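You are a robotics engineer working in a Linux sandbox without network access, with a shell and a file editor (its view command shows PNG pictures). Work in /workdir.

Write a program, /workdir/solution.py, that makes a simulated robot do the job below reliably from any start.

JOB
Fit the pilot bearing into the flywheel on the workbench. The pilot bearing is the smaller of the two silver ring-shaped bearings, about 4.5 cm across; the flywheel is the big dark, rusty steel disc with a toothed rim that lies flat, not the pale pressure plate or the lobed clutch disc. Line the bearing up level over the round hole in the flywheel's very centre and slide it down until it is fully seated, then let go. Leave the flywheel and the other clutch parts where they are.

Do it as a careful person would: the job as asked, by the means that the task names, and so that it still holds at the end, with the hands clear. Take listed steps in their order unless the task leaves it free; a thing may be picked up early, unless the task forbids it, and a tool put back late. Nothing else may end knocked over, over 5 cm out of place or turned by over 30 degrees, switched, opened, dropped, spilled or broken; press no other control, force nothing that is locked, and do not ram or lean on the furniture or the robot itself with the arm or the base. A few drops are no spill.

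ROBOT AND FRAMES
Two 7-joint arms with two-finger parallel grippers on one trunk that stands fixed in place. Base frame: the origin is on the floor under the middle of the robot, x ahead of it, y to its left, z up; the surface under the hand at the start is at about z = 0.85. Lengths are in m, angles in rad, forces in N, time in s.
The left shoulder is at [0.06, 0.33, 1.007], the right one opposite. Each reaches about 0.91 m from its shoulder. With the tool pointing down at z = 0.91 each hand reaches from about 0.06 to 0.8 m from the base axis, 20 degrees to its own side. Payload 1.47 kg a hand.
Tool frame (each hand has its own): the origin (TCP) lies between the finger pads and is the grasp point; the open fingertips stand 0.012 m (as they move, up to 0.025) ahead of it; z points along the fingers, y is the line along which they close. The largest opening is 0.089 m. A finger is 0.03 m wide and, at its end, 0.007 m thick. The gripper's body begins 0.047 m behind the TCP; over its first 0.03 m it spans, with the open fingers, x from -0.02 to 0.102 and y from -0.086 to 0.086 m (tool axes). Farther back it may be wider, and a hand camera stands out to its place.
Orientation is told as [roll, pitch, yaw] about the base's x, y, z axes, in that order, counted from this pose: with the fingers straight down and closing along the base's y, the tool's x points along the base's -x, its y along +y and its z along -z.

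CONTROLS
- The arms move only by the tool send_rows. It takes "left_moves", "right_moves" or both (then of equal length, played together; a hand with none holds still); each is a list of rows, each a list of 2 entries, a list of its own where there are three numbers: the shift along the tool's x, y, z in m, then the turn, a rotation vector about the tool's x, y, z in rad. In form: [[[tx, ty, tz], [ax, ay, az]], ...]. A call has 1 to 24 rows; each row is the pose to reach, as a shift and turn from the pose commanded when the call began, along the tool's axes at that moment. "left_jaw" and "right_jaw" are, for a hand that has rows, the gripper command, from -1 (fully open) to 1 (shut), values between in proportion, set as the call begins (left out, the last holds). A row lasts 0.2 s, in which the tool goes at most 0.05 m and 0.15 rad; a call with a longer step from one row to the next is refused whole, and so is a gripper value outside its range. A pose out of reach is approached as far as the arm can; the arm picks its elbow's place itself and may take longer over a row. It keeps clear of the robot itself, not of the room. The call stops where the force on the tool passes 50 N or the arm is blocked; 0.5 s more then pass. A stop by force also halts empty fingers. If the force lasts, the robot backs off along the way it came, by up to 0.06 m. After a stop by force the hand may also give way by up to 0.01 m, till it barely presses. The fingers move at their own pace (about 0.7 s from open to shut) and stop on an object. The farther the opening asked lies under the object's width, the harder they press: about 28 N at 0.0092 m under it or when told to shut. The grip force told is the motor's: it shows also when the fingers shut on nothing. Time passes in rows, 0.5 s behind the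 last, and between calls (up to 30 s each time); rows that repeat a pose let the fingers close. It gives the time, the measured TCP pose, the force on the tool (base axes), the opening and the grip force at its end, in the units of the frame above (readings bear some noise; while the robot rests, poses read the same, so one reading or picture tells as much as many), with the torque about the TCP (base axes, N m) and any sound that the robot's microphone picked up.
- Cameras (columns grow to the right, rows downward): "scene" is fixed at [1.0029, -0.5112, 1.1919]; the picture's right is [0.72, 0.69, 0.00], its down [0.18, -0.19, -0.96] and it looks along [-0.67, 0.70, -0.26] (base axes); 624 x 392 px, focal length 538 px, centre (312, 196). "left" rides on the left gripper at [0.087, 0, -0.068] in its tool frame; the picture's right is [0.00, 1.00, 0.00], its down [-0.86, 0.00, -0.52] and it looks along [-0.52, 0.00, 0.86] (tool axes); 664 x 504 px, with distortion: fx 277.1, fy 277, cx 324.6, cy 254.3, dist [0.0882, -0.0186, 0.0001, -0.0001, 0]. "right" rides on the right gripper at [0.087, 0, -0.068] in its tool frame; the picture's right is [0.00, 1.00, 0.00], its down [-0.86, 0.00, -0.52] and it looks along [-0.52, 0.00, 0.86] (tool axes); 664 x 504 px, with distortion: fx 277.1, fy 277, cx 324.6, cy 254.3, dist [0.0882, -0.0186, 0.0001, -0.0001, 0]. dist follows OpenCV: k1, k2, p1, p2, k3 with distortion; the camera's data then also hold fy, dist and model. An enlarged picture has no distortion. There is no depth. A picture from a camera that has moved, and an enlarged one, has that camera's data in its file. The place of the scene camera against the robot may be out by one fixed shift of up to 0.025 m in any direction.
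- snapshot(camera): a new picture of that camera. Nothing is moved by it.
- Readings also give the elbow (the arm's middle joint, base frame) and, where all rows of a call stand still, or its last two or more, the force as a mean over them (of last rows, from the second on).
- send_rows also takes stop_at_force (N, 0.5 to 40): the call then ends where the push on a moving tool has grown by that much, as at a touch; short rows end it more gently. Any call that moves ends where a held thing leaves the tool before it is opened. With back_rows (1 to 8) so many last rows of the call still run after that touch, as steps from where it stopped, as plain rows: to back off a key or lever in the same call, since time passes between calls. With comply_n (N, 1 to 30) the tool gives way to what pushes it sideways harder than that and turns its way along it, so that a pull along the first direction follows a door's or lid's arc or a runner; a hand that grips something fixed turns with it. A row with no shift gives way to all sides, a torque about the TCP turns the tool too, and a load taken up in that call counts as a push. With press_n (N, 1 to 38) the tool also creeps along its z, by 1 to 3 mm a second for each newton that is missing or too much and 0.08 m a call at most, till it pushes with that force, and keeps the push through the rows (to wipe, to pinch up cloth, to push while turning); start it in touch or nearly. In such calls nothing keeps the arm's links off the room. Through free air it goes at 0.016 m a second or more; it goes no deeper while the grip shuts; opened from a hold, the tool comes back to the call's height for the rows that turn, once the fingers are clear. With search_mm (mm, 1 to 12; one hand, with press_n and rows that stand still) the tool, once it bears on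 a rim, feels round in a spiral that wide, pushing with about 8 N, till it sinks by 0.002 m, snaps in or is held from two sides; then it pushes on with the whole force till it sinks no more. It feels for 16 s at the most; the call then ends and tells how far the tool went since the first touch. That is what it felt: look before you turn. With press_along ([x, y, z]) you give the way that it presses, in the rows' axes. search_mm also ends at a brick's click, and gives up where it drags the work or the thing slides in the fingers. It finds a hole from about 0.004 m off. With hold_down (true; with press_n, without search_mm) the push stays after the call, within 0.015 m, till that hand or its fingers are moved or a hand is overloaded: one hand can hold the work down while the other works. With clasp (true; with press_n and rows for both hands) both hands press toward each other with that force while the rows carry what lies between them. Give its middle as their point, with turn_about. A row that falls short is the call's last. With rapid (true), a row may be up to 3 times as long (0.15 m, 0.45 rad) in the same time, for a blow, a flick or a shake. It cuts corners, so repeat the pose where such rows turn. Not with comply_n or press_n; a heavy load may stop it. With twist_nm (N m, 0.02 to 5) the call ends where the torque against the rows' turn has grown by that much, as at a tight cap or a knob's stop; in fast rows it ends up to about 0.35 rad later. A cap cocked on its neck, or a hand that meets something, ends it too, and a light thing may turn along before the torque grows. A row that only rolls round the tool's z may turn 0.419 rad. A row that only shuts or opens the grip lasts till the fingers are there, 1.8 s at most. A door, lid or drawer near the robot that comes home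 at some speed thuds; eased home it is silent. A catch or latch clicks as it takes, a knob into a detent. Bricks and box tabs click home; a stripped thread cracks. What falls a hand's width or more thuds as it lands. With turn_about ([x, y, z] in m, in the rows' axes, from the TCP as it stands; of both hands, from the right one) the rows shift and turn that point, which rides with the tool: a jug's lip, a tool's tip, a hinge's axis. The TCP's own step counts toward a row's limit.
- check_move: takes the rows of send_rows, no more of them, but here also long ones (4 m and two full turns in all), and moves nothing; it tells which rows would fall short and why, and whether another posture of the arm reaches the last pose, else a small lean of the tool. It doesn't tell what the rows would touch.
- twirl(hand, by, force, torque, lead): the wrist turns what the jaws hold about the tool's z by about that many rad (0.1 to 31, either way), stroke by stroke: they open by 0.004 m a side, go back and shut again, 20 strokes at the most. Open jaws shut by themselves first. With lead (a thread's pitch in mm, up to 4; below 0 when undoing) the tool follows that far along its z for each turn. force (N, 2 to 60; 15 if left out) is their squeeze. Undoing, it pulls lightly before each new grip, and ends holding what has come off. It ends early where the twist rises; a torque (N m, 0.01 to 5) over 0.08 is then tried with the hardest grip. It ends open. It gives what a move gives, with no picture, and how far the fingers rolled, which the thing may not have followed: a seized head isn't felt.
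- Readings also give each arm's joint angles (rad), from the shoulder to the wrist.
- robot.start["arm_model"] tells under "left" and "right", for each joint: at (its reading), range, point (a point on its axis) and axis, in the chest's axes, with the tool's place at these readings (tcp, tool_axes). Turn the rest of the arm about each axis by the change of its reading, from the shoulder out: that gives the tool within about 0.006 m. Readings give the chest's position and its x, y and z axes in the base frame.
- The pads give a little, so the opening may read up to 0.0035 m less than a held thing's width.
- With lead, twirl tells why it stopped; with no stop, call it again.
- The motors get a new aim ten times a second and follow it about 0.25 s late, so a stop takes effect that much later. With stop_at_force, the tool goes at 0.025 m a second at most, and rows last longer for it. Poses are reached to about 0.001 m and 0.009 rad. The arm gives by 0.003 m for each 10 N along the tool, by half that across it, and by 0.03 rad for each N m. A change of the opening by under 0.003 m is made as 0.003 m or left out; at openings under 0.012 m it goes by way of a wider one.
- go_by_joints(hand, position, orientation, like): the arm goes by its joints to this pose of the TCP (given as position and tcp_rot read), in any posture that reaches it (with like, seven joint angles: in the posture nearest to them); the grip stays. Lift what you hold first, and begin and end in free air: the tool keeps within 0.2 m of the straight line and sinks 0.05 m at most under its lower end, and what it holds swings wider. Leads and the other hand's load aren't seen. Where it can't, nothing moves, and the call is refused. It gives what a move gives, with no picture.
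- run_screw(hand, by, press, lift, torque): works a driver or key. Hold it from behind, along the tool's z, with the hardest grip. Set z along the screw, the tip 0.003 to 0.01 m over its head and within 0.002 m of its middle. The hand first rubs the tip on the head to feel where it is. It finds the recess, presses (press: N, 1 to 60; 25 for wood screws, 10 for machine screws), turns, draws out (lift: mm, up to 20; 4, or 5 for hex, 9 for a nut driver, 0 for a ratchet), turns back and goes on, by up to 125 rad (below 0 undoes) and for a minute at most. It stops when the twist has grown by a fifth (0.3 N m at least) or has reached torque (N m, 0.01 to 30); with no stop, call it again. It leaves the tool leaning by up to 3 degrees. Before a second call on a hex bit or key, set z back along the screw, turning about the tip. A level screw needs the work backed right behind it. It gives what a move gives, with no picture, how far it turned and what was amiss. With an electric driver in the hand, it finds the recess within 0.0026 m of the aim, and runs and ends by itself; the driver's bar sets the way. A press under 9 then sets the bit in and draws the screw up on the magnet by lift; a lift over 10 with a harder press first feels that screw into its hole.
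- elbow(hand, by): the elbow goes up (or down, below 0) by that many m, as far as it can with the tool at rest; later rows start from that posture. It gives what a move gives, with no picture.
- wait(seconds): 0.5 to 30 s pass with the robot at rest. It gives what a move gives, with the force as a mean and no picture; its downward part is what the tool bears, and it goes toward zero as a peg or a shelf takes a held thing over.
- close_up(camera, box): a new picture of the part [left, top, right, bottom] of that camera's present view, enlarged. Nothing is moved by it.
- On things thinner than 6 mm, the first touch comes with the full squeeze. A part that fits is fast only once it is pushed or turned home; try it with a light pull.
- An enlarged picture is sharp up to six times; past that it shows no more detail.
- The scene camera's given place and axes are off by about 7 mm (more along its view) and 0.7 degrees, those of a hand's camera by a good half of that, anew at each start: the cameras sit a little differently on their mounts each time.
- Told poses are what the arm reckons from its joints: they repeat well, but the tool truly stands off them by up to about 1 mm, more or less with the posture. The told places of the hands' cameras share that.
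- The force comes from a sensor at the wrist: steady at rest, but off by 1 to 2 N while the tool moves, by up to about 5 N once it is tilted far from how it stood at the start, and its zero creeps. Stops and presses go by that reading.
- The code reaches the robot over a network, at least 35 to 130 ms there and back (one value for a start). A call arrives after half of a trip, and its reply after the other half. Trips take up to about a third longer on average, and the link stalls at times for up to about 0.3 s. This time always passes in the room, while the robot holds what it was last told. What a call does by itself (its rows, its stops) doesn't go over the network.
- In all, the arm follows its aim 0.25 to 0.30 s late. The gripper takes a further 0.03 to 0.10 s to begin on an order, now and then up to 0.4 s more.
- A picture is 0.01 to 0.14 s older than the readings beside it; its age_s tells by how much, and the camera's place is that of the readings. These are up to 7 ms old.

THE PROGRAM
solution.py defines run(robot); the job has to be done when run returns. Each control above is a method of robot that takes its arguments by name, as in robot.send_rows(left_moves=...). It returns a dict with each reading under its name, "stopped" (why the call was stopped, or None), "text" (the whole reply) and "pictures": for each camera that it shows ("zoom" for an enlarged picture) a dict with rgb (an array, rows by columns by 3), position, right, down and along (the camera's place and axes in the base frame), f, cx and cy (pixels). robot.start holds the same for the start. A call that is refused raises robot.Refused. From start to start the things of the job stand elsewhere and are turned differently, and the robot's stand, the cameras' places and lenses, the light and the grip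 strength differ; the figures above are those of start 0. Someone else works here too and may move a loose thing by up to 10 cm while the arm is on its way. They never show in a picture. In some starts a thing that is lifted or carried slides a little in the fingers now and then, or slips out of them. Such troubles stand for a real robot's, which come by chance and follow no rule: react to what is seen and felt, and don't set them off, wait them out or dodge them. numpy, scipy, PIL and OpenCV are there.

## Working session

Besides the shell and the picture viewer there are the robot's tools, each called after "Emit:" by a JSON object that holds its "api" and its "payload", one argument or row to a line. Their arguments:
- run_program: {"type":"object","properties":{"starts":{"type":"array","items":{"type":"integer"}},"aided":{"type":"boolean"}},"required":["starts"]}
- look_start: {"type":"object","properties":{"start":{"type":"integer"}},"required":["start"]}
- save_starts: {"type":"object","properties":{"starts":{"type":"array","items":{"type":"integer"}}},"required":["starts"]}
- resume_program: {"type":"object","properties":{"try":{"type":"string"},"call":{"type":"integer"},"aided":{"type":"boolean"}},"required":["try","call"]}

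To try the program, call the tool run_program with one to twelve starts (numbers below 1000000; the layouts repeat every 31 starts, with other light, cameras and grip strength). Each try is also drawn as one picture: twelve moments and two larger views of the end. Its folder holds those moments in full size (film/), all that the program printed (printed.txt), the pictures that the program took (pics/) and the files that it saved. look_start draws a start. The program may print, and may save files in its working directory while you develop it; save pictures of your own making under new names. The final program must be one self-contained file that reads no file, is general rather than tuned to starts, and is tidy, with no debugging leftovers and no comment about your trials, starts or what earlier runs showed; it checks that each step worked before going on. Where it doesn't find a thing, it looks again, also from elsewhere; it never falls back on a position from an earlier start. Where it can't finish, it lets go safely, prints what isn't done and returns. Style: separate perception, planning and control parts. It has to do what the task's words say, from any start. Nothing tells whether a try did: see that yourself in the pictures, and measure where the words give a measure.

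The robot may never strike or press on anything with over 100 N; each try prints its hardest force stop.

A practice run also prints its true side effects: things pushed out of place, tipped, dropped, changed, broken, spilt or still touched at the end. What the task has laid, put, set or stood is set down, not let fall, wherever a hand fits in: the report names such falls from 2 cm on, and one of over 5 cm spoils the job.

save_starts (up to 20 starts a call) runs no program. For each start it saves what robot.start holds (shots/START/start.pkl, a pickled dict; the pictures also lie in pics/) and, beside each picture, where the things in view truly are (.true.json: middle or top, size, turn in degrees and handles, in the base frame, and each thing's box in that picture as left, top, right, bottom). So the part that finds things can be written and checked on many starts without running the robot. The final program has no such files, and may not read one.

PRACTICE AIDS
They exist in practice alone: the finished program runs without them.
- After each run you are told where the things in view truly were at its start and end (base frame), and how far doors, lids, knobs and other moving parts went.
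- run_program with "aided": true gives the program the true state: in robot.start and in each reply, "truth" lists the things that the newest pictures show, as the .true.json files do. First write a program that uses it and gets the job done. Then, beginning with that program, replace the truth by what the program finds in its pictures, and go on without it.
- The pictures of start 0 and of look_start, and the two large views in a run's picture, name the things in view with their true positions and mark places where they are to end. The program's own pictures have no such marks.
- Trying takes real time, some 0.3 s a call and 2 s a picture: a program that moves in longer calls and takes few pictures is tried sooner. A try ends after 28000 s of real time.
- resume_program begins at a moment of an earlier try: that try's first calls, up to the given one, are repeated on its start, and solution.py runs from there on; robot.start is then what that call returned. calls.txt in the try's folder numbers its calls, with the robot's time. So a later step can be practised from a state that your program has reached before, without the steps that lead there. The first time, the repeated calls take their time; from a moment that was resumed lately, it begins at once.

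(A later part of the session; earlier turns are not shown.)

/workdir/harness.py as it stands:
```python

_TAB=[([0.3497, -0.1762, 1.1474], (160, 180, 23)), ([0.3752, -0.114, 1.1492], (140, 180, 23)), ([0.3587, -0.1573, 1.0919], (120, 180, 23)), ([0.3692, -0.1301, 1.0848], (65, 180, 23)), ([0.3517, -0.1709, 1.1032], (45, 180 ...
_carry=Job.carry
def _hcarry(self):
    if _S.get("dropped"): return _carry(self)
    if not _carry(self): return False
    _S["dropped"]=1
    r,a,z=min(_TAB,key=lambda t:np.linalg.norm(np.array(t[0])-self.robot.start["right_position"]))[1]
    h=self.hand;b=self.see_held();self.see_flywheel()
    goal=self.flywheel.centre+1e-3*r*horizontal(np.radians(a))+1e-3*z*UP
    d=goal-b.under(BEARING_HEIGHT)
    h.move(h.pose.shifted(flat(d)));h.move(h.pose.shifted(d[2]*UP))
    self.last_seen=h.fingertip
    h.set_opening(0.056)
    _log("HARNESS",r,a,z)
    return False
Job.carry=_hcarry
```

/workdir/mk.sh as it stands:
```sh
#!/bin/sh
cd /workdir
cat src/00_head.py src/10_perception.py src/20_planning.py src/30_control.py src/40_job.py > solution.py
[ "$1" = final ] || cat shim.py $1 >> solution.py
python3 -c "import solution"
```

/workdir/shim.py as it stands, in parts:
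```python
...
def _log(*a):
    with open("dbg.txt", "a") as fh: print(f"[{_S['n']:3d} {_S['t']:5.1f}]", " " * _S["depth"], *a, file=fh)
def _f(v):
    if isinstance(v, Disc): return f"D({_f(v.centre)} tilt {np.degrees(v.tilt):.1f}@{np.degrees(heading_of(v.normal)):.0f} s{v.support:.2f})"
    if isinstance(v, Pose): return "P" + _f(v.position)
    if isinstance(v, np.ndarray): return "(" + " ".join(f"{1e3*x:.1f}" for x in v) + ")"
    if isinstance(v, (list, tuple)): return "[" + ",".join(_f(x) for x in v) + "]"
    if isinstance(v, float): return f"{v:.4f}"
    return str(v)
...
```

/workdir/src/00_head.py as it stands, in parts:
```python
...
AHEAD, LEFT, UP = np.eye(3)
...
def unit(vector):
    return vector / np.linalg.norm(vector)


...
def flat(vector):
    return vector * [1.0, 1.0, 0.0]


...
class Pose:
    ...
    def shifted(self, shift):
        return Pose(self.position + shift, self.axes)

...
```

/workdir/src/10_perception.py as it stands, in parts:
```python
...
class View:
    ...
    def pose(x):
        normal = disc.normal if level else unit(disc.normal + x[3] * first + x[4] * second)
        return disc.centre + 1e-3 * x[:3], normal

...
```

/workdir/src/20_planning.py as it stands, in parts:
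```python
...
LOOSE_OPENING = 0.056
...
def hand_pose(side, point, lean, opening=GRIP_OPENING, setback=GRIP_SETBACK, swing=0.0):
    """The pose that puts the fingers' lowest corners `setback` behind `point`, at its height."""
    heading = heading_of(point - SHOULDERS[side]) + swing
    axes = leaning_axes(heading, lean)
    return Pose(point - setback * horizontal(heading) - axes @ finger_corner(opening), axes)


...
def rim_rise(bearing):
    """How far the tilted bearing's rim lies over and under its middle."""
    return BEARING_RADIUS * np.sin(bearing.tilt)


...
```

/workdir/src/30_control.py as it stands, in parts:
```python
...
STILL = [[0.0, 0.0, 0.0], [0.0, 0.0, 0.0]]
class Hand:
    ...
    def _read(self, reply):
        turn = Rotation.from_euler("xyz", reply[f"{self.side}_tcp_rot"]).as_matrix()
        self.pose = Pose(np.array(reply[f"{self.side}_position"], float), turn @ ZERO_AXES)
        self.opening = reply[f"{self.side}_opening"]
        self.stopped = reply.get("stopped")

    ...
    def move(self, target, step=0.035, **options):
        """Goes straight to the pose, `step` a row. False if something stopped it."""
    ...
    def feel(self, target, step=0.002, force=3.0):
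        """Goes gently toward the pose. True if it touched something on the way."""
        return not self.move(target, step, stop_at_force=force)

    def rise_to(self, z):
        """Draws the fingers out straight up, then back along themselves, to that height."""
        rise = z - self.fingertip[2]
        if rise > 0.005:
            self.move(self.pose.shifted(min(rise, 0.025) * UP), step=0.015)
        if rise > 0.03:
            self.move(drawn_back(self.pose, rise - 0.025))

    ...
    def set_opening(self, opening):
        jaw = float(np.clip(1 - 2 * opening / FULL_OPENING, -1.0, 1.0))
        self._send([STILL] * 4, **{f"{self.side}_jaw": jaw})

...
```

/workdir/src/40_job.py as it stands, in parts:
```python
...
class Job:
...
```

```bash
cd /workdir && cat src/40_job.py; cat shim.py; cat mkh.py; cat sm.py
```

```text
# --------------------------------------------------------------------------------------------
# The job
# --------------------------------------------------------------------------------------------

MOST_ROUNDS = 24


class NotDone(Exception):
    """The job can't be finished; the text tells why."""


class Job:
    def __init__(self, robot):
        self.robot = robot
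        self.hands = {side: Hand(robot, side) for side in SHOULDERS}
        self.hand = None
        self.lean = LEANS[0]
        self.flywheel = None
        self.last_seen = None  # where the bearing was last
        self.held = None  # the bearing in the tool frame, while the fingers hold it
        self.blocked = 0  # how often in a row the fingers couldn't get at the bearing

    def do(self):
        views = [View(self.robot.start["pictures"][side]) for side in self.hands]
        self.last_seen = (bearing_candidates(views, BENCH_MIDDLE, 0.45, 1) or [BENCH_MIDDLE])[0]
        self.deploy("left" if self.last_seen[1] > 0 else "right")
        self.get_ready()
        bearing, presses = None, 0
        for _ in range(MOST_ROUNDS):
            bearing = bearing or self.find_bearing()
            if dips_into_bore(bearing, self.flywheel) and presses < 3:
                presses += 1
                pressed = self.press_home(bearing)
                bearing = self.inspect_bore()
                if pressed and bearing and is_seated(bearing, self.flywheel):
                    return
                continue
            presses = 0
            if self.get_ready() and self.pick_up(bearing) and self.carry() and self.insert():
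                self.let_go()
                bearing = self.inspect_bore()
            else:
                self.empty_hand()
                bearing = None
        raise NotDone("it would not go in")

    # Getting ready

    def deploy(self, side):
        """Parks the other arm, brings this one out and finds the flywheel with its camera."""
        idle, self.hand = self.hands[other_side(side)], self.hands[side]
        idle.rise_to(1.14)
        idle.move(parking_pose(idle.side, idle.pose))
        self.hand.move(Pose(at_height(self.hand.pose.position, 1.16), self.hand.pose.axes))
        self.hand.swing_to(ready_pose(side))
        self.find_flywheel()

    def get_ready(self):
        """Chooses arm and lean for where the things lie. False if that changed the arm."""
        choice = choose_arm(self.hand.side, [self.last_seen, self.flywheel.centre])
        if choice is None:
            raise NotDone("neither arm reaches both it and the flywheel")
        side, self.lean = choice
        same_arm = side == self.hand.side
        if not same_arm:
            self.deploy(side)
        if not self.hand.calibrated:
            self.calibrate_camera()
        return same_arm

    def calibrate_camera(self):
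        """Learns where the hand's camera truly sits, by looking at the flywheel from four sides."""
        hand = self.hand
        for _ in range(2):
            sightings = []
            for pose in calibration_poses(hand.side, self.flywheel.centre, self.lean):
                hand.move(pose)
                view = hand.look_at(self.flywheel.centre, 0.085)
                lip = measure_flywheel(view, self.flywheel.centre)
                if lip:
                    sightings.append((hand.pose.axes, lip.centre))
            if len(sightings) == 4:
                shift, miss = solve_camera_shift(sightings)
                if miss < 0.002:
                    hand.camera_shift += shift
                    self.flywheel = Disc(sightings[-1][1] + hand.pose.axes @ shift, UP)
                    break
            self.find_flywheel()
        hand.calibrated = True

    # Looking

    def find_flywheel(self):
        for pose in survey_poses(self.hand.side):
            self.hand.travel(pose)
            self.flywheel = detect_flywheel(self.hand.look(), pose.position + 0.1 * AHEAD)
            if self.flywheel:
                return
        raise NotDone("the flywheel wasn't found")

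    def find_bearing(self):
        hand = self.hand
        for place, height in search_places(self.last_seen, self.flywheel):
            hand.travel(lookout_pose(hand.side, place, height))
            if hand.opening < 0.08:
                hand.set_opening(FULL_OPENING)
            for guess in bearing_candidates([hand.look()], place, 0.3, 4):
                bearing = self.see_bearing(Disc(guess, UP))
                if bearing:
                    return bearing
        raise NotDone("it wasn't found")

    def see_bearing(self, guess, reach=0.012):
        """The bearing, from a close look at where it should be; None if it isn't there."""
        view = self.hand.look_at(guess.centre, BEARING_RADIUS + reach + 0.006)
        bearing = measure_bearing(view, guess, reach)
        if bearing is None or not -0.005 < bearing.centre[2] - BENCH_Z < 0.13:
            return None
        self.last_seen = bearing.centre
        return bearing

    def see_held(self):
        """The bearing in the fingers; None if they don't hold it any more."""
        pose = self.hand.pose
        guess = Disc(pose.point(self.held.centre), pose.axes @ self.held.normal)
        self.last_seen = guess.centre
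        bearing = self.see_bearing(guess, 0.006) if self.hand.holds_bearing else None
        if bearing:
            self.held = Disc(pose.local(bearing.centre), pose.axes.T @ bearing.normal)
        return bearing

    def see_flywheel(self):
        """Measures the flywheel anew from where the hand is. False if it isn't there."""
        lip = measure_flywheel(self.hand.look_at(self.flywheel.centre, 0.08), self.flywheel.centre)
        self.flywheel = lip or self.flywheel
        return lip is not None

    def inspect_bore(self):
        """Looks straight into the bore; gives the bearing if it is in or on it."""
        hand = self.hand
        place = self.flywheel.centre + 0.035 * UP
        hand.rise_to(place[2] - 0.012)
        hand.move(hand_pose(hand.side, place, self.lean, setback=CAMERA_SETBACK))
        self.see_flywheel()
        return self.see_bearing(Disc(self.flywheel.under(HUB_DEPTH), UP))

    # Handling

    def pick_up(self, bearing):
        """Takes the bearing by the upper part of its wall. False if the fingers didn't get it."""
        hand = self.hand
        swing = self.free_swing(bearing)

        def pose_at(height, opening=LOOSE_OPENING):
            point = at_height(bearing.under(BEARING_HEIGHT / 2), height)
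            return hand_pose(hand.side, point, self.lean, opening, swing=swing)

        near = pose_at(bearing.centre[2] + rim_rise(bearing) + 0.012)
        hand.travel(drawn_back(near, max(0.02, TRAVEL_Z - bearing.centre[2] - 0.012)))
        hand.set_opening(LOOSE_OPENING)
        self.blocked += 1
        if hand.feel(near, step=0.005, force=4.0):
            return False
        bearing = self.see_bearing(bearing)
        if bearing is None:
            self.blocked = 0
            return False
        underside = bearing.under(BEARING_HEIGHT)[2]
        hand.move(pose_at(hand.fingertip[2]))
        touched = hand.feel(pose_at(underside - 0.008))
        floor = hand.fingertip[2]
        if touched and abs(floor - underside) < 0.004 and bearing.tilt < 0.05:
            hand.camera_shift[2] += (floor - underside) / hand.pose.axes[2, 2]
            bearing, underside = Disc(at_height(bearing.centre, floor + BEARING_HEIGHT), UP), floor
        if floor > underside + GRIP_HEIGHT + 0.001:
            return False
        self.blocked = 0
        bearing = self.see_bearing(bearing, 0.007)
        if bearing is None:
            return False
        hand.settle(pose_at(max(underside + GRIP_HEIGHT, floor + 0.001), GRIP_OPENING),
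                    sideways=0.001, upward=0.0004)
        hand.set_opening(0.0)
        self.held = Disc(hand.pose.local(bearing.centre), hand.pose.axes.T @ bearing.normal)
        bearing = self.see_held()
        return bearing is not None and is_well_held(bearing, hand.fingertip)

    def free_swing(self, bearing):
        """A heading from which the arm reaches the bearing; another one after each blocked try."""
        hand = self.hand
        poses = {swing: hand_pose(hand.side, bearing.under(BEARING_HEIGHT), self.lean, swing=swing)
                 for swing in np.roll(SWINGS, -self.blocked)}
        for swing, pose in poses.items():
            if hand.can_reach([drawn_back(pose, 0.1), pose]):
                return swing
        raise NotDone("it lies out of reach")

    def carry_along(self, path):
        """Takes the bearing's underside along these places. False if it left the fingers."""
        hand = self.hand
        lift = path[0] - hand.pose.point(self.held.under(BEARING_HEIGHT))
        poses = [hand.pose.shifted(lift[2] * UP)]
        poses += [hand_pose(hand.side, place + GRIP_HEIGHT * UP, self.lean) for place in path[1:]]
        for pose in poses:
            arrived = hand.move(pose, step=0.02)
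            self.last_seen = hand.fingertip
            if not (arrived and hand.holds_bearing):
                return False
        return True

    def carry(self):
        start = self.hand.pose.point(self.held.under(BEARING_HEIGHT))
        return self.carry_along(carry_path(start, self.flywheel))

    def line_up(self):
        """Holds the bearing level and centred just over the bore. False if that can't be done."""
        hand = self.hand
        for _ in range(4):
            bearing = self.see_held()
            if bearing is None or not self.see_flywheel():
                return False
            offset = bore_offset(bearing, self.flywheel)
            if np.linalg.norm(flat(offset)) < 0.0004 and offset[2] < 0.006:
                break
            hand.settle(hover_pose(hand.side, hand.pose, bearing, self.flywheel, 0.0025),
                        sideways=0.00035, upward=0.001)
        return True

    def insert(self):
        """Leads the bearing into the bore as far as the fingers can. True once the bore has it."""
        hand = self.hand

        def entered():
            bearing = self.see_held()
            return bearing and self.see_flywheel() and has_entered(bearing, self.flywheel)

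        for attempt in range(6):
            if not self.line_up():
                return False
            hand.feel(hand.pose.shifted(-0.02 * UP), step=0.001, force=2.5)
            if entered():
                return True
            if attempt >= 3 and hand.holds_bearing:
                hand.search_down()
                if entered():
                    return True
            hand.move(hand.pose.shifted(0.004 * UP))
        return False

    def let_go(self):
        self.hand.set_opening(LOOSE_OPENING)
        self.held = None

    def press_home(self, bearing):
        """Presses on the bearing in the bore. True if the fingertips came down to its seat."""
        hand = self.hand
        begin, end = press_stroke(hand.side, bearing, self.flywheel, self.lean)
        hand.set_opening(PRESS_OPENING)
        hand.move(begin)
        touched = hand.feel(end, step=0.0015, force=8.0)
        gap = hand.fingertip[2] - seated_top(self.flywheel)[2]
        hand.rise_to(self.flywheel.centre[2] + 0.02)
        hand.set_opening(LOOSE_OPENING)
        return touched and gap < 0.003

    def empty_hand(self):
        """If the fingers still hold the bearing, lays it down on the bench before the flywheel."""
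        hand = self.hand
        if self.held is None:
            return
        hand.pause()
        if hand.holds_bearing:
            start = hand.pose.point(self.held.under(BEARING_HEIGHT))
            if self.carry_along(return_path(start, self.flywheel)):
                hand.feel(hand.pose.shifted(-0.04 * UP), step=0.002)
                self.last_seen = hand.fingertip
        self.let_go()

    def withdraw(self):
        if self.hand is not None:
            self.empty_hand()
            self.hand.travel(ready_pose(self.hand.side))
            self.hand.set_opening(FULL_OPENING)


def run(robot):
    job = Job(robot)
    try:
        job.do()
        print("The pilot bearing is seated in the flywheel.")
    except (NotDone, robot.Refused) as trouble:
        print(f"Not done: the pilot bearing isn't seated in the flywheel ({trouble}).")
    try:
        job.withdraw()
    except robot.Refused as trouble:
        print(f"Not done: the hand isn't clear of the work ({trouble}).")


# ---- development shim ----
import functools, time as _time
_S = {"depth": 0, "t": 0, "truth": None, "n": 0}
def _log(*a):
    with open("dbg.txt", "a") as fh: print(f"[{_S['n']:3d} {_S['t']:5.1f}]", " " * _S["depth"], *a, file=fh)
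def _f(v):
    if isinstance(v, Disc): return f"D({_f(v.centre)} tilt {np.degrees(v.tilt):.1f}@{np.degrees(heading_of(v.normal)):.0f} s{v.support:.2f})"
    if isinstance(v, Pose): return "P" + _f(v.position)
    if isinstance(v, np.ndarray): return "(" + " ".join(f"{1e3*x:.1f}" for x in v) + ")"
    if isinstance(v, (list, tuple)): return "[" + ",".join(_f(x) for x in v) + "]"
    if isinstance(v, float): return f"{v:.4f}"
    return str(v)
def _wrap(cls, name, enter=False, extra=None):
    fn = getattr(cls, name)
    @functools.wraps(fn)
    def w(self, *a, **k):
        if enter: _log(">", name); _S["depth"] += 1
        try: r = fn(self, *a, **k)
        finally:
            if enter: _S["depth"] -= 1
        _log(name, "=", _f(r), extra(self, r) if extra else "")
        return r
    setattr(cls, name, w)
def _tb(self, r):
    t = [t for t in _S["truth"] or [] if t["name"] == "pilot bearing"]
    return f"true {t[0]['centre']} {t[0]['tilt']}" if t else ""
def _held(self, r):
    if not r: return f"op {self.hand.opening}"
    d = self.hand.fingertip - r.under(BEARING_HEIGHT); u = unit(flat(self.hand.pose.axes[:, 0]))
    return f"free {1e3*d@r.normal:.1f} back {-1e3*d@u:.1f} off {_f(bore_offset(r, self.flywheel))} op {self.hand.opening} " + _tb(self, r)
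for _n in ("deploy", "find_bearing", "pick_up", "carry", "insert", "press_home", "empty_hand", "inspect_bore", "withdraw"):
    if hasattr(Job, _n): _wrap(Job, _n, True)
_wrap(Job, "calibrate_camera", False, lambda s, r: f"{s.hand.side} shift {_f(s.hand.camera_shift)} fly {_f(s.flywheel)} lean {np.degrees(s.lean):.0f}")
_wrap(Job, "find_flywheel", False, lambda s, r: _f(s.flywheel))
_sb = Job.see_bearing
def _see_bearing(self, guess, reach=0.012):
    r = _sb(self, guess, reach)
    if reach != 0.006: _log("see_bearing", _f(guess.centre), "->", _f(r), _tb(self, r))
    return r
Job.see_bearing = _see_bearing
_wrap(Job, "see_held", False, _held)
_wrap(Job, "see_flywheel", False, lambda s, r: _f(s.flywheel))
_wrap(Hand, "feel", False, lambda s, r: f"tip {_f(s.fingertip)} F {_S['F'][s.side]} {str(s.stopped)[:60]}")
_wrap(Hand, "search_down", False, lambda s, r: f"tip {_f(s.fingertip)} {s.stopped}")
_mv = Hand.move
def _move(self, target, step=0.035, **k):
    e0 = self.pose.position - target.position
    r = _mv(self, target, step, **k); e = self.pose.position - target.position
    if r and not k and np.linalg.norm(e) > 0.004: _log("SHORT", _f(target), _f(e))
    return r
Hand.move = _move
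_scs = solve_camera_shift
def solve_camera_shift(s):
    r = _scs(s); _log("calib", _f(r[0]), f"miss {1e3*r[1]:.2f}"); return r
class _Robot:
    def __init__(s, r): s.r = r; s.start = r.start; s.Refused = r.Refused
    def __getattr__(s, name):
        def call(**k):
            try: r = getattr(s.r, name)(**k)
            except s.Refused as e: _log("REFUSED", name, e); raise
            _S["n"] += 1; _S["t"] = r.get("t", _S["t"])
            if r.get("pictures"): _S["truth"] = r.get("truth")
            if "left_contact_force" in r: _S["F"] = {k: r[k + "_contact_force"] for k in SHOULDERS}
            if r.get("stopped") and "stop_at_force" not in k: _log("STOPPED", name, r["stopped"])
            for l in r["text"].split("\n"):
                if any(w in l for w in ("sound", "thud", "short")): _log("TEXT", l[:200])
            return r
        return call
_run = run
def run(robot):
    _run(_Robot(robot)); _log("cpu", _time.process_time())
import sys,pickle
sc=eval(sys.argv[1])
tab=[(pickle.load(open(f'/workdir/shots/{s}/start.pkl','rb'))['right_position'],v) for s,v in sc.items()]
open('/workdir/harness.py','w').write(f'''
_TAB={tab!r}
_carry=Job.carry
def _hcarry(self):
    if _S.get("dropped"): return _carry(self)
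    if not _carry(self): return False
    _S["dropped"]=1
    r,a,z=min(_TAB,key=lambda t:np.linalg.norm(np.array(t[0])-self.robot.start["right_position"]))[1]
    h=self.hand;b=self.see_held();self.see_flywheel()
    goal=self.flywheel.centre+1e-3*r*horizontal(np.radians(a))+1e-3*z*UP
    d=goal-b.under(BEARING_HEIGHT)
    h.move(h.pose.shifted(flat(d)));h.move(h.pose.shifted(d[2]*UP))
    self.last_seen=h.fingertip
    h.set_opening(0.056)
    _log("HARNESS",r,a,z)
    return False
Job.carry=_hcarry
''')
import sys,glob,re,os
for d in sorted(glob.glob(f'runs/{sys.argv[1]}_*'),key=lambda d:int(d.split('start')[1])):
    o=[]
    for l in open(d+'/dbg.txt'):
        n,b=re.match(r'\[\s*(\d+)\s+[\d.]+\]\s*(.*)',l).groups()
        if b.startswith('calib '): o.append('cal'+b.split('miss')[1].rstrip())
        elif b.startswith('calibrate_camera'): o.append(b.split()[3][0].upper()+b.split()[-1])
        elif b.startswith('find_flywheel'): o.append('fly@'+n)
        elif b.startswith('see_bearing') and '-> None' in b: o.append('none')
        elif b.startswith('see_held'):
            m=re.search(r'tilt ([\d.]+).*free (\S+) back (\S+) off \((\S+) (\S+) (\S+)\)',b)
            if m:
                t,f,bk,x,y,z=map(float,m.groups())
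                o.append('.' if abs(x)+abs(y)<20 and z>1.4 and t<2.5 and f<5.5 else f'[t{t:.0f} f{f:.1f}'+(f' {x:.1f},{y:.1f},{z:.1f}]' if abs(x)+abs(y)<20 and z<15 else ']'))
            else: o.append('LOSTVIEW')
        elif re.match(r'(pick_up|carry|insert|press_home) =',b): o.append(b.split()[0][:5]+('+' if 'True' in b else 'X@'+n))
        elif b.startswith(('find_bearing =','inspect_bore =')): o.append(b[0].upper()+(re.search(r'D\((\(.*?\)) tilt (\S+)',b) and '%s%s'%re.search(r'D\((\(.*?\)) tilt (\S+)',b).groups() or 'None'))
        elif b.startswith('HARNESS'): o=[b.strip()]
        elif b.startswith('search_down'): o.append('SEARCH')
        elif b.startswith('see_flywheel = False'): o.append('NOLIP')
        elif b.startswith(('STOPPED','REFUSED','SHORT','TEXT')): o.append('DROP' if 'held thing' in b else b[:60].strip()+'@'+n)
        elif b.startswith('cpu'): o.append(l[1:10])
    print(d[5:],' '.join(o),'|',open(d+'/printed.txt').read().strip()[-90:].replace('The pilot bearing is seated in the flywheel.','OK'))
```

```bash
cd /workdir && python3 sm.py 014; ls runs/014_start13; sed -n 1,200p runs/014_start13/dbg.txt | awk 'NR>22 && NR<62' | cut -c1-190; cat harness.py | head -3 | cut -c1-900
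```

```text
014_start0 HARNESS 160 180 23 none none none none none none none none none none none none none none none none none none none none none none none none none none none none none none none none none none none none 100 325.8 | Not done: the pilot bearing isn't seated in the flywheel (it wasn't found).
014_start1 HARNESS 140 180 23 F(560.9 -47.9 862.7)0.6@165 [t0 f3.7] pick_+ carry+ . . [t0 f3.4 -0.0,0.1,-2.5] inser+ I(741.6 -46.4 870.9)0.5@-175 press+ I(741.9 -46.5 870.5)0.3@-165  93 123.7 | OK
014_start3 HARNESS 120 180 23 F(571.8 36.6 861.3)0.3@105 pick_X@185 F(571.3 36.7 861.2)0.3@-154 pick_X@198 F(571.7 36.6 861.0)0.2@-127 [t0 f4.1] pick_+ carry+ [t0 f5.7] . [t0 f5.5 -0.9,-0.3,2.9] . [t0 f5.1 -0.1,-0.1,-4.9] inser+ I(740.3 53.9 868.7)0.3@88 press+ I(740.5 54.3 868.8)0.4@78 262 342.7 | OK
014_start7 HARNESS 65 180 23 F(674.0 4.1 897.7)0.3@-2 [t0 f4.2] pick_+ carry+ . . [t1 f4.1 0.0,-0.2,-2.4] inser+ I(740.5 4.2 869.2)0.5@8 press+ I(740.5 4.1 869.5)0.4@30  97 122.0 | OK
014_start8 HARNESS 45 180 23 F(697.0 5.1 886.7)0.6@-7 pick_X@53 F(696.7 5.4 886.8)0.3@-29 pick_X@66 F(696.9 5.3 886.7)0.5@-10 [t0 f3.8] pick_+ carry+ . . [t0 f4.2 -0.1,0.2,-3.4] inser+ I(739.2 4.5 867.7)0.2@-13 press+ I(740.2 5.0 867.8)0.4@-21 114 152.3 | OK
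014_start10 HARNESS 15 180 23 F(677.9 4.1 887.6)4.9@1 [t5 f3.5 -15.1,-0.5,1.2] pick_+ carry+ [t5 f3.1] . [t0 f3.7 0.1,0.2,-1.5] inser+ I(691.0 4.2 869.3)0.2@97 press+ I(691.5 4.0 869.3)0.2@108  87 115.6 | OK
014_start12 HARNESS 3 180 -7 F(693.5 3.9 879.2)22.6@13 pressX@55 I(693.1 3.8 878.3)18.2@1 pressX@63 I(692.9 3.7 878.0)17.6@-2 pressX@71 I(692.8 3.4 877.6)16.5@-9 pick_X@83 F(692.6 3.0 877.7)16.5@-9 pressX@94 I(692.2 3.4 877.3)15.8@-12 pressX@102 I(692.3 3.6 877.1)15.2@-15 pressX@110 I(691.9 3.5 877.0)14.4@-19 pick_X@122 F(691.7 2.9 876.9)14.1@-19 pressX@133 I(691.6 3.4 876.1)11.2@-24 press+ I(690.9 3.8 869.2)0.7@91 149 206.5 | OK
014_start13 HARNESS 3 90 -7 F(740.6 1.7 877.8)27.5@-83 pressX@51 I(740.3 2.0 876.8)23.9@-83 pressX@59 I(740.3 2.2 876.4)23.0@-82 pressX@67 I(740.2 2.1 876.5)22.6@-81 pick_X@79 F(740.0 2.1 876.6)22.6@-81 pressX@90 I(740.0 2.2 876.3)22.4@-81 pressX@98 I(739.9 2.0 876.3)22.0@-81 pressX@106 I(740.0 2.1 876.2)21.7@-81 pick_X@118 F(740.0 2.1 876.2)21.7@-80 pressX@129 I(739.9 2.4 876.1)21.5@-80 pressX@137 I(739.9 2.3 876.0)21.3@-80 pressX@145 I(739.7 2.2 876.1)21.1@-80 pick_X@157 F(739.7 2.2 876.2)21.0@-80 pressX@168 I(739.8 2.2 876.1)20.9@-79 pressX@176 I(739.7 2.4 875.9)20.6@-79 pressX@184 I(739.5 2.5 875.8)20.4@-79 TEXT right hand out of reach, approached as far as the arm c@191 TEXT right hand out of reach, approached as far as the arm c@195 pick_X@196 TEXT right hand out of reach, approached as far as the arm c@198 SHORT P(734.3 -18.1 984.9) (2.8 23.8 -58.8)@198 F(739.5 2.4 875.9)20.3@-79 pressX@207 I(739.5 2.5 875.7)20.1@-79 pressX@215 I(739.5 2.5 875.7)19.8@-79 pressX@223 I(739.4 2.3 875.4)19.3@-79 TEXT right hand out of reach, approached as far as the arm c@230 TEXT right hand out of reach, approached as far as the arm c@234 pick_X@235 TEXT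 right hand out of reach, approached as far as the arm c@237 SHORT P(719.4 13.1 985.4) (16.2 -9.7 -49.0)@237 F(739.3 2.3 875.8)19.3@-79 pressX@246 I(739.4 2.5 875.1)19.0@-79 pressX@254 I(739.2 2.3 875.3)18.5@-79 pressX@262 I(739.2 2.7 875.1)18.0@-79 269 372.3 | Not done: the pilot bearing isn't seated in the flywheel (it would not go in).
014_start14 HARNESS 3 0 -7 F(739.4 54.6 875.9)19.6@-180 pressX@52 I(739.4 55.0 875.5)18.8@170 pressX@60 I(739.3 55.2 875.3)18.5@169 pressX@68 I(739.2 55.0 875.5)18.3@168 pick_X@80 F(739.2 55.0 875.6)18.3@169 pressX@91 I(739.0 55.0 875.2)18.1@168 pressX@99 I(739.1 55.2 875.0)17.8@167 pressX@107 I(738.8 55.1 875.1)17.6@166 pick_X@119 F(738.8 54.7 875.3)17.7@166 pressX@130 I(738.8 55.3 874.8)17.4@166 pressX@138 I(738.6 55.0 875.0)17.1@165 pressX@146 I(738.4 55.3 874.9)16.9@164 pick_X@158 F(738.2 55.0 875.1)17.0@164 pressX@169 I(738.2 55.2 874.7)16.8@163 pressX@177 I(738.3 55.1 874.5)16.4@162 pressX@185 I(738.0 55.4 874.6)16.1@161 pick_X@197 F(738.0 55.2 874.9)16.1@161 pressX@208 I(738.1 55.0 874.6)15.9@160 pressX@216 I(737.8 55.2 874.4)15.6@159 pressX@224 I(737.9 55.3 874.5)15.3@158 pick_X@236 F(737.5 55.2 874.4)15.3@158 pressX@247 I(737.5 55.2 874.2)14.9@158 pressX@255 I(737.5 55.1 874.1)14.5@157 pressX@263 I(737.2 55.2 873.9)13.9@157 270 388.4 | Not done: the pilot bearing isn't seated in the flywheel (it would not go in).
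calls.txt
dbg.txt
film
film.png
pics
printed.txt
solution.py
[ 40  59.3]  > find_bearing
[ 46  64.5]   see_bearing (740.6 2.0 861.0) -> D((740.6 1.7 877.8) tilt 27.5@-83 s0.91) true [0.741, 0.004, 0.873] 28
[ 46  64.5]  find_bearing = D((740.6 1.7 877.8) tilt 27.5@-83 s0.91) 
[ 46  64.5]  > press_home
[ 49  72.1]   feel = True tip (736.7 11.0 884.6) F [-0.4, 0.1, 0.4] stopped in row 14 (right hand): the force on the tool change
[ 51  75.1]  press_home = False 
[ 51  75.1]  > inspect_bore
[ 53  76.3]   see_flywheel = True D((739.9 4.3 884.5) tilt 0.0@0 s0.93)
[ 54  76.3]   see_bearing (739.9 4.3 874.7) -> D((740.3 2.0 876.8) tilt 23.9@-83 s0.94) true [0.741, 0.004, 0.871] 24
[ 54  76.3]  inspect_bore = D((740.3 2.0 876.8) tilt 23.9@-83 s0.94) 
[ 54  76.3]  > press_home
[ 57  82.8]   feel = True tip (737.0 10.2 884.4) F [-0.9, -0.5, 1.0] stopped in row 12 (right hand): the force on the tool change
[ 59  85.8]  press_home = False 
[ 59  85.8]  > inspect_bore
[ 61  87.2]   see_flywheel = True D((740.1 4.6 884.8) tilt 0.0@0 s0.93)
[ 62  87.2]   see_bearing (740.1 4.6 875.0) -> D((740.3 2.2 876.4) tilt 23.0@-82 s0.94) true [0.741, 0.004, 0.871] 23
[ 62  87.2]  inspect_bore = D((740.3 2.2 876.4) tilt 23.0@-82 s0.94) 
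[ 62  87.2]  > press_home
[ 65  93.9]   feel = True tip (736.2 11.0 883.7) F [-0.5, -0.5, 1.0] stopped in row 12 (right hand): the force on the tool change
[ 67  96.9]  press_home = False 
[ 67  96.9]  > inspect_bore
[ 69  98.1]   see_flywheel = True D((739.9 4.3 884.6) tilt 0.0@0 s0.93)
[ 70  98.1]   see_bearing (739.9 4.3 874.8) -> D((740.2 2.1 876.5) tilt 22.6@-81 s0.93) true [0.741, 0.004, 0.871] 23
[ 70  98.1]  inspect_bore = D((740.2 2.1 876.5) tilt 22.6@-81 s0.93) 
[ 70  98.1]  > pick_up
[ 76 107.5]   feel = False tip (737.7 3.0 896.6) F [-0.2, -0.5, 0.3] None
[ 77 107.5]   see_bearing (740.2 2.1 876.5) -> D((740.7 1.8 876.6) tilt 22.8@-82 s0.93) true [0.741, 0.004, 0.871] 23
[ 79 112.2]   feel = True tip (737.9 3.2 873.9) F [1.1, 0.0, 1.0] stopped in row 15 (right hand): the force on the tool change
[ 79 112.2]  pick_up = False 
[ 79 112.2]  > empty_hand
[ 79 112.2]  empty_hand = None 
[ 79 112.2]  > find_bearing
[ 85 117.4]   see_bearing (739.7 2.8 861.0) -> D((740.0 2.1 876.6) tilt 22.6@-81 s0.94) true [0.741, 0.004, 0.871] 23
[ 85 117.4]  find_bearing = D((740.0 2.1 876.6) tilt 22.6@-81 s0.94) 
[ 85 117.4]  > press_home
[ 88 124.7]   feel = True tip (736.4 11.4 883.6) F [0.1, -0.3, 0.8] stopped in row 13 (right hand): the force on the tool change
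[ 90 127.7]  press_home = False 
[ 90 127.7]  > inspect_bore
[ 92 128.9]   see_flywheel = True D((739.5 4.4 884.4) tilt 0.0@0 s0.93)

_TAB=[([0.3497, -0.1762, 1.1474], (160, 180, 23)), ([0.3752, -0.114, 1.1492], (140, 180, 23)), ([0.3587, -0.1573, 1.0919], (120, 180, 23)), ([0.3692, -0.1301, 1.0848], (65, 180, 23)), ([0.3517, -0.1709, 1.1032], (45, 180, 23)), ([0.3712, -0.1233, 1.1073], (15, 180, 23)), ([0.3817, -0.087, 1.0888], (3, 180, -7)), ([0.3568, -0.1599, 1.1396], (3, 90, -7)), ([0.3884, -0.0532, 1.1045], (3, 0, -7))]
_carry=Job.carry
```

```bash
cd /workdir && python3 mkh.py "{12:(3,180,-7),13:(3,90,-7),14:(3,0,-7),16:(3,270,-7)}" && cat >> harness.py <<'EOF'

_ph=Job.press_home
def _hpress(self,bearing):
    if bearing.tilt<=0.1: return _ph(self,bearing)
    hand=self.hand
    uphill=-unit(flat(bearing.normal))
    begin=bearing.centre+0.015*uphill+(rim_rise(bearing)+0.006)*UP
    hand.set_opening(0.004)
    hand.move(hand_pose(hand.side,begin,self.lean,0.004,setback=0.0))
    hand.feel(hand.pose.shifted(-0.03*UP),step=0.002,force=4.0)
    down=hand.pose.axes.T@-UP
    r=hand.robot.send_rows(**{hand.side+"_moves":[STILL]*12},press_n=20,press_along=down.tolist())
    hand._read(r)
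    _log("PRESSN",_f(hand.fingertip),r[hand.side+"_contact_force"],r["stopped"],r["text"][:200].replace("\n"," "))
    hand.rise_to(self.flywheel.centre[2]+0.02)
    hand.set_opening(LOOSE_OPENING)
    return False
Job.press_home=_hpress
EOF
./mk.sh harness.py; ls shots | sort -n | tr '\n' ' '
```

```text
0 1 2 3 4 5 6 7 8 9 10 11 12 13 14 15 16 17 18 19 20 21 22 23 24 25 26 27 28 29 30 
```

Emit:
{"api": "run_program", "payload": {
  "starts": [12,13,14,16],
  "aided": true
}}

```text
start 12: the program ran to its end; ended at 107 s after 70 calls; force stops 0; side effects: none; picture: runs/015_start12/film.png
truly, at the start (base frame, m): pilot bearing middle [0.38, 0.143, 0.855], turned 80.0 degrees; flywheel's centre bore top [0.691, 0.004, 0.857], turned -90.0 degrees; cover bolt middle [0.603, -0.084, 0.884], turned -90.0 degrees; cover bolt middle [0.57, 0.036, 0.884], turned -90.0 degrees; plastic tag middle [0.58, -0.035, 0.851], turned -90.0 degrees; plastic tag middle [0.581, -0.269, 0.851], turned -90.0 degrees; small washer middle [0.574, 0.16, 0.853], turned -90.0 degrees; pressure plate middle [0.686, -0.211, 0.894], turned -90.0 degrees; flywheel middle [0.691, 0.004, 0.875], turned -90.0 degrees; black card end middle [0.615, 0.168, 0.853], turned to 0.0 degrees (shut 0.0, open 150.0); cover bolt middle [0.659, 0.125, 0.884], turned -90.0 degrees; purple battery pack release button middle [0.673, 0.216, 0.895], slid to -0.0 (shut 0.0, open 0.003); cardboard sheet middle [0.725, -0.087, 0.855], turned -90.0 degrees; parts scale tare button middle [0.589, 0.42, 0.869], slid to -0.0 (shut 0.0, open 0.002); flattened wiper sleeve middle [0.68, 0.166, 0.853], turned -90.0 degrees; oily cardboard middle [0.715, 0.025, 0.851], turned -90.0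 degrees
truly, at the end (base frame, m): pilot bearing middle [0.691, 0.004, 0.863], turned 87.0 degrees; flywheel's centre bore top [0.691, 0.004, 0.857], turned -90.0 degrees; cover bolt middle [0.57, 0.036, 0.884], turned -90.0 degrees; cover bolt middle [0.659, 0.125, 0.884], turned -90.0 degrees; small washer middle [0.574, 0.16, 0.853], turned -90.0 degrees; purple battery pack release button middle [0.673, 0.216, 0.895], slid to -0.0 (shut 0.0, open 0.003); black card end middle [0.615, 0.168, 0.853], turned to 0.0 degrees (shut 0.0, open 150.0); flattened wiper sleeve middle [0.68, 0.166, 0.853], turned -90.0 degrees; flywheel middle [0.691, 0.004, 0.875], turned -90.0 degrees; purple battery pack middle [0.719, 0.206, 0.878], turned -102.0 degrees; plastic tag middle [0.58, -0.035, 0.851], turned -90.0 degrees; cover bolt middle [0.603, -0.084, 0.884], turned -90.0 degrees; cover bolt middle [0.779, 0.092, 0.884], turned -90.0 degrees; oily cardboard middle [0.715, 0.025, 0.851], turned -90.0 degrees; black card end middle [0.747, 0.165, 0.853], turned to 0.0 degrees (shut 0.0, open 150.0); grey voltage converter middle [0.796, 0.27, 0.881], turned -82.0 degrees
truly, parts that move: black card end turns from 0 (shut) to 150 (open) degrees: 0 at the start, 0 to 0 on the way, 0 at the end; purple battery pack release button slides from 0 (shut) to 3 (open) mm: -0 at the start, -0 to -0 on the way, -0 at the end; parts scale tare button slides from 0 (shut) to 2 (open) mm: -0 at the start, -0 to -0 on the way, -0 at the end; black card end turns from 0 (shut) to 150 (open) degrees: 0 at the start, 0 to 0 on the way, 0 at the end; black card end turns from 0 (shut) to 150 (open) degrees: 0 at the start, 0 to 0 on the way, 0 at the end; black card end turns from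 0 (shut) to 150 (open) degrees: 0 at the start, 0 to 0 on the way, 0 at the end; black card end turns from 0 (shut) to 150 (open) degrees: 0 at the start, 0 to 0 on the way, 0 at the end
The pilot bearing is seated in the flywheel.

start 13: the program ran to its end; ended at 99 s after 70 calls; force stops 0; side effects: none; picture: runs/015_start13/film.png
truly, at the start (base frame, m): pilot bearing middle [0.377, -0.084, 0.855], turned 13.0 degrees; flywheel's centre bore top [0.741, 0.004, 0.857], turned -90.0 degrees; cover bolt middle [0.62, 0.036, 0.884], turned -90.0 degrees; small washer middle [0.624, 0.16, 0.853], turned -90.0 degrees; black card end middle [0.665, 0.168, 0.853], turned to 0.0 degrees (shut 0.0, open 150.0); cover bolt middle [0.653, -0.084, 0.884], turned -90.0 degrees; cover bolt middle [0.709, 0.125, 0.884], turned -90.0 degrees; plastic tag middle [0.631, -0.269, 0.851], turned -90.0 degrees; plastic tag middle [0.63, -0.035, 0.851], turned -90.0 degrees; purple battery pack release button middle [0.723, 0.216, 0.895], slid to -0.0 (shut 0.0, open 0.003); flattened wiper sleeve middle [0.731, 0.166, 0.853], turned -90.0 degrees; parts scale tare button middle [0.639, 0.42, 0.869], slid to -0.0 (shut 0.0, open 0.002)
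truly, at the end (base frame, m): pilot bearing middle [0.742, 0.005, 0.863], turned 0.0 degrees; flywheel's centre bore top [0.741, 0.004, 0.857], turned -90.0 degrees; cover bolt middle [0.653, -0.084, 0.884], turned -90.0 degrees; cover bolt middle [0.621, 0.037, 0.884], turned -90.0 degrees; plastic tag middle [0.63, -0.035, 0.851], turned -90.0 degrees; pressure plate middle [0.736, -0.211, 0.894], turned -90.0 degrees; plastic tag middle [0.631, -0.269, 0.851], turned -90.0 degrees; flywheel middle [0.741, 0.004, 0.875], turned -90.0 degrees; vice jaw middle [0.32, 0.71, 0.92], slid to 0.0 (shut 0.0, open 0.08); cardboard sheet middle [0.776, -0.087, 0.855], turned -90.0 degrees; vice screw bar middle [0.245, 0.71, 0.896], turned to 0.0 degrees (shut 0.0, open 200.0); cover bolt middle [0.709, 0.125, 0.884], turned -90.0 degrees; round cream release button middle [0.724, -0.386, 0.9], slid to -0.0 (shut 0.0, open 0.004); oily cardboard middle [0.765, 0.025, 0.851], turned -90.0 degrees; small washer middle [0.624, 0.16, 0.853], turned -90.0 degrees; terminal clamp bolt middle [0.681, -0.387, 0.861], turned to -0.0 degrees (shut 0.0, open 720.0)
truly, parts that move: black card end turns from 0 (shut) to 150 (open) degrees: 0 at the start, 0 to 0 on the way, 0 at the end; purple battery pack release button slides from 0 (shut) to 3 (open) mm: -0 at the start, -0 to -0 on the way, -0 at the end; parts scale tare button slides from 0 (shut) to 2 (open) mm: -0 at the start, -0 to -0 on the way, -0 at the end; vice jaw slides from 0 (shut) to 80 (open) mm: 0 at the start, 0 to 0 on the way, 0 at the end; vice screw bar turns from 0 (shut) to 200 (open) degrees: 0 at the start, 0 to 0 on the way, 0 at the end; terminal clamp bolt turns from 0 (shut) to 720 (open) degrees: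 -0 at the start, -0 to -0 on the way, -0 at the end; black card end turns from 0 (shut) to 150 (open) degrees: 0 at the start, 0 to 0 on the way, 0 at the end; black card end turns from 0 (shut) to 150 (open) degrees: 0 at the start, 0 to 0 on the way, 0 at the end
The pilot bearing is seated in the flywheel.

start 14: the program ran to its end; ended at 108 s after 70 calls; force stops 0; side effects: none; picture: runs/015_start14/film.png
truly, at the start (base frame, m): pilot bearing middle [0.41, 0.186, 0.855], turned 100.0 degrees; flywheel's centre bore top [0.741, 0.054, 0.857], turned -90.0 degrees; cover bolt middle [0.653, -0.034, 0.884], turned -90.0 degrees; cover bolt middle [0.62, 0.086, 0.884], turned -90.0 degrees; plastic tag middle [0.63, 0.015, 0.851], turned -90.0 degrees; plastic tag middle [0.631, -0.219, 0.851], turned -90.0 degrees; small washer middle [0.624, 0.21, 0.853], turned -90.0 degrees; pressure plate middle [0.736, -0.161, 0.894], turned -90.0 degrees; flywheel middle [0.741, 0.054, 0.875], turned -90.0 degrees; black card end middle [0.665, 0.218, 0.853], turned to 0.0 degrees (shut 0.0, open 150.0); cover bolt middle [0.709, 0.175, 0.884], turned -90.0 degrees
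truly, at the end (base frame, m): pilot bearing middle [0.741, 0.053, 0.863], turned 99.0 degrees; flywheel's centre bore top [0.741, 0.054, 0.857], turned -90.0 degrees; cover bolt middle [0.62, 0.086, 0.884], turned -90.0 degrees; cover bolt middle [0.709, 0.174, 0.884], turned -90.0 degrees; small washer middle [0.624, 0.21, 0.853], turned -90.0 degrees; cover bolt middle [0.652, -0.035, 0.884], turned -90.0 degrees; plastic tag middle [0.63, 0.015, 0.851], turned -90.0 degrees; black card end middle [0.664, 0.218, 0.853], turned to 0.0 degrees (shut 0.0, open 150.0); purple battery pack release button middle [0.723, 0.266, 0.895], slid to -0.0 (shut 0.0, open 0.003); flywheel middle [0.741, 0.054, 0.875], turned -90.0 degrees; flattened wiper sleeve middle [0.73, 0.216, 0.853], turned -90.0 degrees; oily cardboard middle [0.765, 0.075, 0.851], turned -90.0 degrees; purple battery pack middle [0.769, 0.256, 0.878], turned -102.0 degrees; cover bolt middle [0.829, 0.142, 0.884], turned -90.0 degrees; black card end middle [0.797, 0.215, 0.853], turned to 0.0 degrees (shut 0.0, open 150.0); cardboard sheet middle [0.775, -0.037, 0.855], turned -90.0 degrees
truly, parts that move: black card end turns from 0 (shut) to 150 (open) degrees: 0 at the start, 0 to 0 on the way, 0 at the end; black card end turns from 0 (shut) to 150 (open) degrees: 0 at the start, 0 to 0 on the way, 0 at the end; purple battery pack release button slides from 0 (shut) to 3 (open) mm: -0 at the start, -0 to -0 on the way, -0 at the end; black card end turns from 0 (shut) to 150 (open) degrees: 0 at the start, 0 to 0 on the way, 0 at the end
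The pilot bearing is seated in the flywheel.

start 16: the program ran to its end; ended at 110 s after 70 calls; force stops 0; side effects: none; picture: runs/015_start16/film.png
truly, at the start (base frame, m): pilot bearing middle [0.358, 0.053, 0.855], turned -169.0 degrees; flywheel's centre bore top [0.741, -0.046, 0.857], turned -90.0 degrees; cover bolt middle [0.62, -0.014, 0.884], turned -90.0 degrees; cover bolt middle [0.653, -0.134, 0.884], turned -90.0 degrees; plastic tag middle [0.63, -0.085, 0.851], turned -90.0 degrees; plastic tag middle [0.631, -0.319, 0.851], turned -90.0 degrees; small washer middle [0.624, 0.11, 0.853], turned -90.0 degrees; pressure plate middle [0.736, -0.261, 0.894], turned -90.0 degrees; flywheel middle [0.741, -0.046, 0.875], turned -90.0 degrees; cover bolt middle [0.709, 0.075, 0.884], turned -90.0 degrees; black card end middle [0.665, 0.118, 0.853], turned to 0.0 degrees (shut 0.0, open 150.0); parts scale tare button middle [0.639, 0.37, 0.869], slid to -0.0 (shut 0.0, open 0.002)
truly, at the end (base frame, m): pilot bearing middle [0.741, -0.046, 0.863], turned -153.0 degrees; flywheel's centre bore top [0.741, -0.045, 0.857], turned -90.0 degrees; small washer middle [0.624, 0.111, 0.853], turned -90.0 degrees; cover bolt middle [0.62, -0.013, 0.884], turned -90.0 degrees; cover bolt middle [0.709, 0.075, 0.884], turned -90.0 degrees; black card end middle [0.665, 0.118, 0.853], turned to 0.0 degrees (shut 0.0, open 150.0); purple battery pack release button middle [0.723, 0.166, 0.895], slid to -0.0 (shut 0.0, open 0.003); flattened wiper sleeve middle [0.73, 0.117, 0.853], turned -90.0 degrees; purple battery pack middle [0.769, 0.156, 0.878], turned -102.0 degrees; plastic tag middle [0.63, -0.085, 0.851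], turned -90.0 degrees; flywheel middle [0.741, -0.045, 0.875], turned -90.0 degrees; cover bolt middle [0.653, -0.134, 0.884], turned -90.0 degrees; black card end middle [0.797, 0.115, 0.853], turned to 0.0 degrees (shut 0.0, open 150.0); parts scale tare button middle [0.639, 0.37, 0.869], slid to -0.0 (shut 0.0, open 0.002); oily cardboard middle [0.765, -0.025, 0.851], turned -90.0 degrees; cover bolt middle [0.829, 0.043, 0.884], turned -90.0 degrees
truly, parts that move: black card end turns from 0 (shut) to 150 (open) degrees: 0 at the start, 0 to 0 on the way, 0 at the end; parts scale tare button slides from 0 (shut) to 2 (open) mm: -0 at the start, -0 to -0 on the way, -0 at the end; black card end turns from 0 (shut) to 150 (open) degrees: 0 at the start, 0 to 0 on the way, 0 at the end; purple battery pack release button slides from 0 (shut) to 3 (open) mm: -0 at the start, -0 to -0 on the way, -0 at the end; black card end turns from 0 (shut) to 150 (open) degrees: 0 at the start, 0 to 0 on the way, 0 at the end; black card end turns from 0 (shut) to 150 (open) degrees: 0 at the start, 0 to 0 on the way, 0 at the end; black card end turns from 0 (shut) to 150 (open) degrees: 0 at the start, 0 to 0 on the way, 0 at the end
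The pilot bearing is seated in the flywheel.
```

```bash
cd /workdir && python3 sm.py 015 | cut -c1-420; grep -h PRESSN runs/015_*/dbg.txt | cut -c1-260
```

```text
015_start12 HARNESS 3 180 -7 F(694.3 2.8 879.7)36.8@-7 DROP I(691.7 4.4 869.0)0.7@76 press+ I(691.9 4.0 868.8)0.8@80  70 107.1 | OK
015_start13 HARNESS 3 90 -7 F(740.0 2.0 878.2)28.5@-91 SHORT P(744.2 22.9 925.2) (0.5 -2.7 -19.8)@51 I(740.3 5.5 869.3)0.1@151 press+ I(740.8 5.4 869.1)0.2@44  70  99.1 | OK
015_start14 HARNESS 3 0 -7 F(738.0 54.3 880.7)40.2@-172 SHORT P(759.3 55.2 924.7) (-1.2 -0.1 -19.0)@51 I(741.6 54.2 869.1)0.4@52 press+ I(741.4 54.1 869.1)0.4@66  70 107.8 | OK
015_start16 HARNESS 3 270 -7 F(743.3 -41.5 879.9)36.4@76 SHORT P(743.9 -62.3 928.5) (0.1 3.6 -22.0)@51 I(742.4 -44.3 868.9)0.2@31 press+ I(742.4 -44.3 868.8)0.2@39  70 110.3 | OK
[ 50  82.9]  PRESSN (680.4 2.4 868.3) [-8.7, 2.8, 20.4] None t: 82.9 left_position: [0.6844, 0.0003, 0.8964] left_tcp_rot: [0.0, 0.395, 2.659] left_contact_force: [-8.7, 2.8, 20.4] left_mean force: [-4.44, 1.37, 13.22] left_torque: [0.11, 0.35, 0.01] left_open
[ 50  74.2]  PRESSN (740.2 21.0 871.8) [-10.0, -2.5, 19.2] None t: 74.2 left_position: [0.2991, 0.4997, 1.1701] left_tcp_rot: [0.0, 0.0, 0.0] left_contact_force: [0.5, 0.0, 0.1] left_mean force: [0.36, 0.15, 0.06] left_torque: [-0.01, 0.09, 0.01] left_opening:
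[ 50  82.8]  PRESSN (755.4 57.0 871.2) [-8.8, 5.4, 21.8] None t: 82.8 left_position: [0.7593, 0.0552, 0.8997] left_tcp_rot: [-0.01, 0.4, 2.768] left_contact_force: [-8.8, 5.4, 21.8] left_mean force: [-2.85, 4.0, 13.8] left_torque: [-0.08, 0.22, -0.12] left_ope
[ 50  84.1]  PRESSN (740.1 -60.6 875.0) [-6.0, -1.3, 19.3] None t: 84.1 left_position: [0.7439, -0.0623, 0.9035] left_tcp_rot: [0.014, 0.404, 2.63] left_contact_force: [-6.0, -1.3, 19.3] left_mean force: [-3.88, -3.63, 12.42] left_torque: [-0.11, 0.23, 0.04] l
```

```bash
cd /workdir && ls runs/014_start0/pics | head -40 | tr '\n' ' '; grep -n "HARNESS" -A12 runs/014_start0/dbg.txt | cut -c1-170; cat sheet.py; cat vr.py
```

```text
000_left.json 000_left.png 000_right.json 000_right.png 000_scene.json 000_scene.png 009_right.json 009_right.png 011_zoom.json 011_zoom.png 014_zoom.json 014_zoom.png 016_zoom.json 016_zoom.png 019_zoom.json 019_zoom.png 022_right.json 022_right.png 023_zoom.json 023_zoom.png 030_zoom.json 030_zoom.png 033_zoom.json 033_zoom.png 037_zoom.json 037_zoom.png 043_zoom.json 043_zoom.png 044_zoom.json 044_zoom.png 057_right.json 057_right.png 058_zoom.json 058_zoom.png 059_zoom.json 059_zoom.png 061_zoom.json 061_zoom.png 063_zoom.json 063_zoom.png 20:[ 39  60.8]  HARNESS 160 180 23
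21-[ 39  60.8]  > empty_hand
22-[ 41  63.9]  empty_hand = None 
23-[ 41  63.9]  > find_bearing
24-[ 47  69.6]   see_bearing (708.2 91.6 861.0) -> None true [0.564, 0.067, 0.872] 90
25-[ 48  69.6]   see_bearing (727.2 51.6 890.1) -> None true [0.564, 0.067, 0.872] 90
26-[ 49  69.6]   see_bearing (662.2 -48.4 861.0) -> None true [0.564, 0.067, 0.872] 90
27-[ 50  69.6]   see_bearing (689.2 -146.4 861.0) -> None true [0.564, 0.067, 0.872] 90
28-[ 53  96.4]   see_bearing (730.2 54.6 890.1) -> None true [0.564, 0.067, 0.872] 90
29-[ 54  96.4]   see_bearing (744.2 54.6 861.0) -> None true [0.564, 0.067, 0.872] 90
30-[ 55  96.4]   see_bearing (799.2 -69.4 861.0) -> None true [0.564, 0.067, 0.872] 90
31-[ 56  96.4]   see_bearing (664.2 -44.4 861.0) -> None true [0.564, 0.067, 0.872] 90
32-[ 59 126.0]   see_bearing (768.9 -77.3 861.0) -> None true [0.564, 0.067, 0.872] 90
import cv2,numpy as np,sys
def sheet(files,out,cols,scale=1.0,labels=None):
    ims=[cv2.imread(f) if isinstance(f,str) else f for f in files]
    h=max(i.shape[0] for i in ims);w=max(i.shape[1] for i in ims)
    rows=(len(ims)+cols-1)//cols
    S=np.zeros((rows*h,cols*w,3),np.uint8)
    for k,i in enumerate(ims):
        i=i.copy()
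        if labels: cv2.putText(i,str(labels[k]),(5,22),0,0.7,(0,255,255),2)
        S[k//cols*h:k//cols*h+i.shape[0],k%cols*w:k%cols*w+i.shape[1]]=i
    if scale!=1: S=cv2.resize(S,None,fx=scale,fy=scale,interpolation=cv2.INTER_AREA if scale<1 else cv2.INTER_CUBIC)
    cv2.imwrite(out,S)
import sys,glob,os
from sheet import *
d=sys.argv[1];fs=sorted(f for f in glob.glob(d+'/pics/*.png') if not os.path.basename(f).startswith('000'))
if len(sys.argv)>2: fs=fs[int(sys.argv[2]):int(sys.argv[3])]
sheet(fs,'v/a.png',3 if len(fs)<=9 else 4,0.8 if len(fs)<=9 else 0.65,labels=[os.path.basename(f) for f in fs])
```

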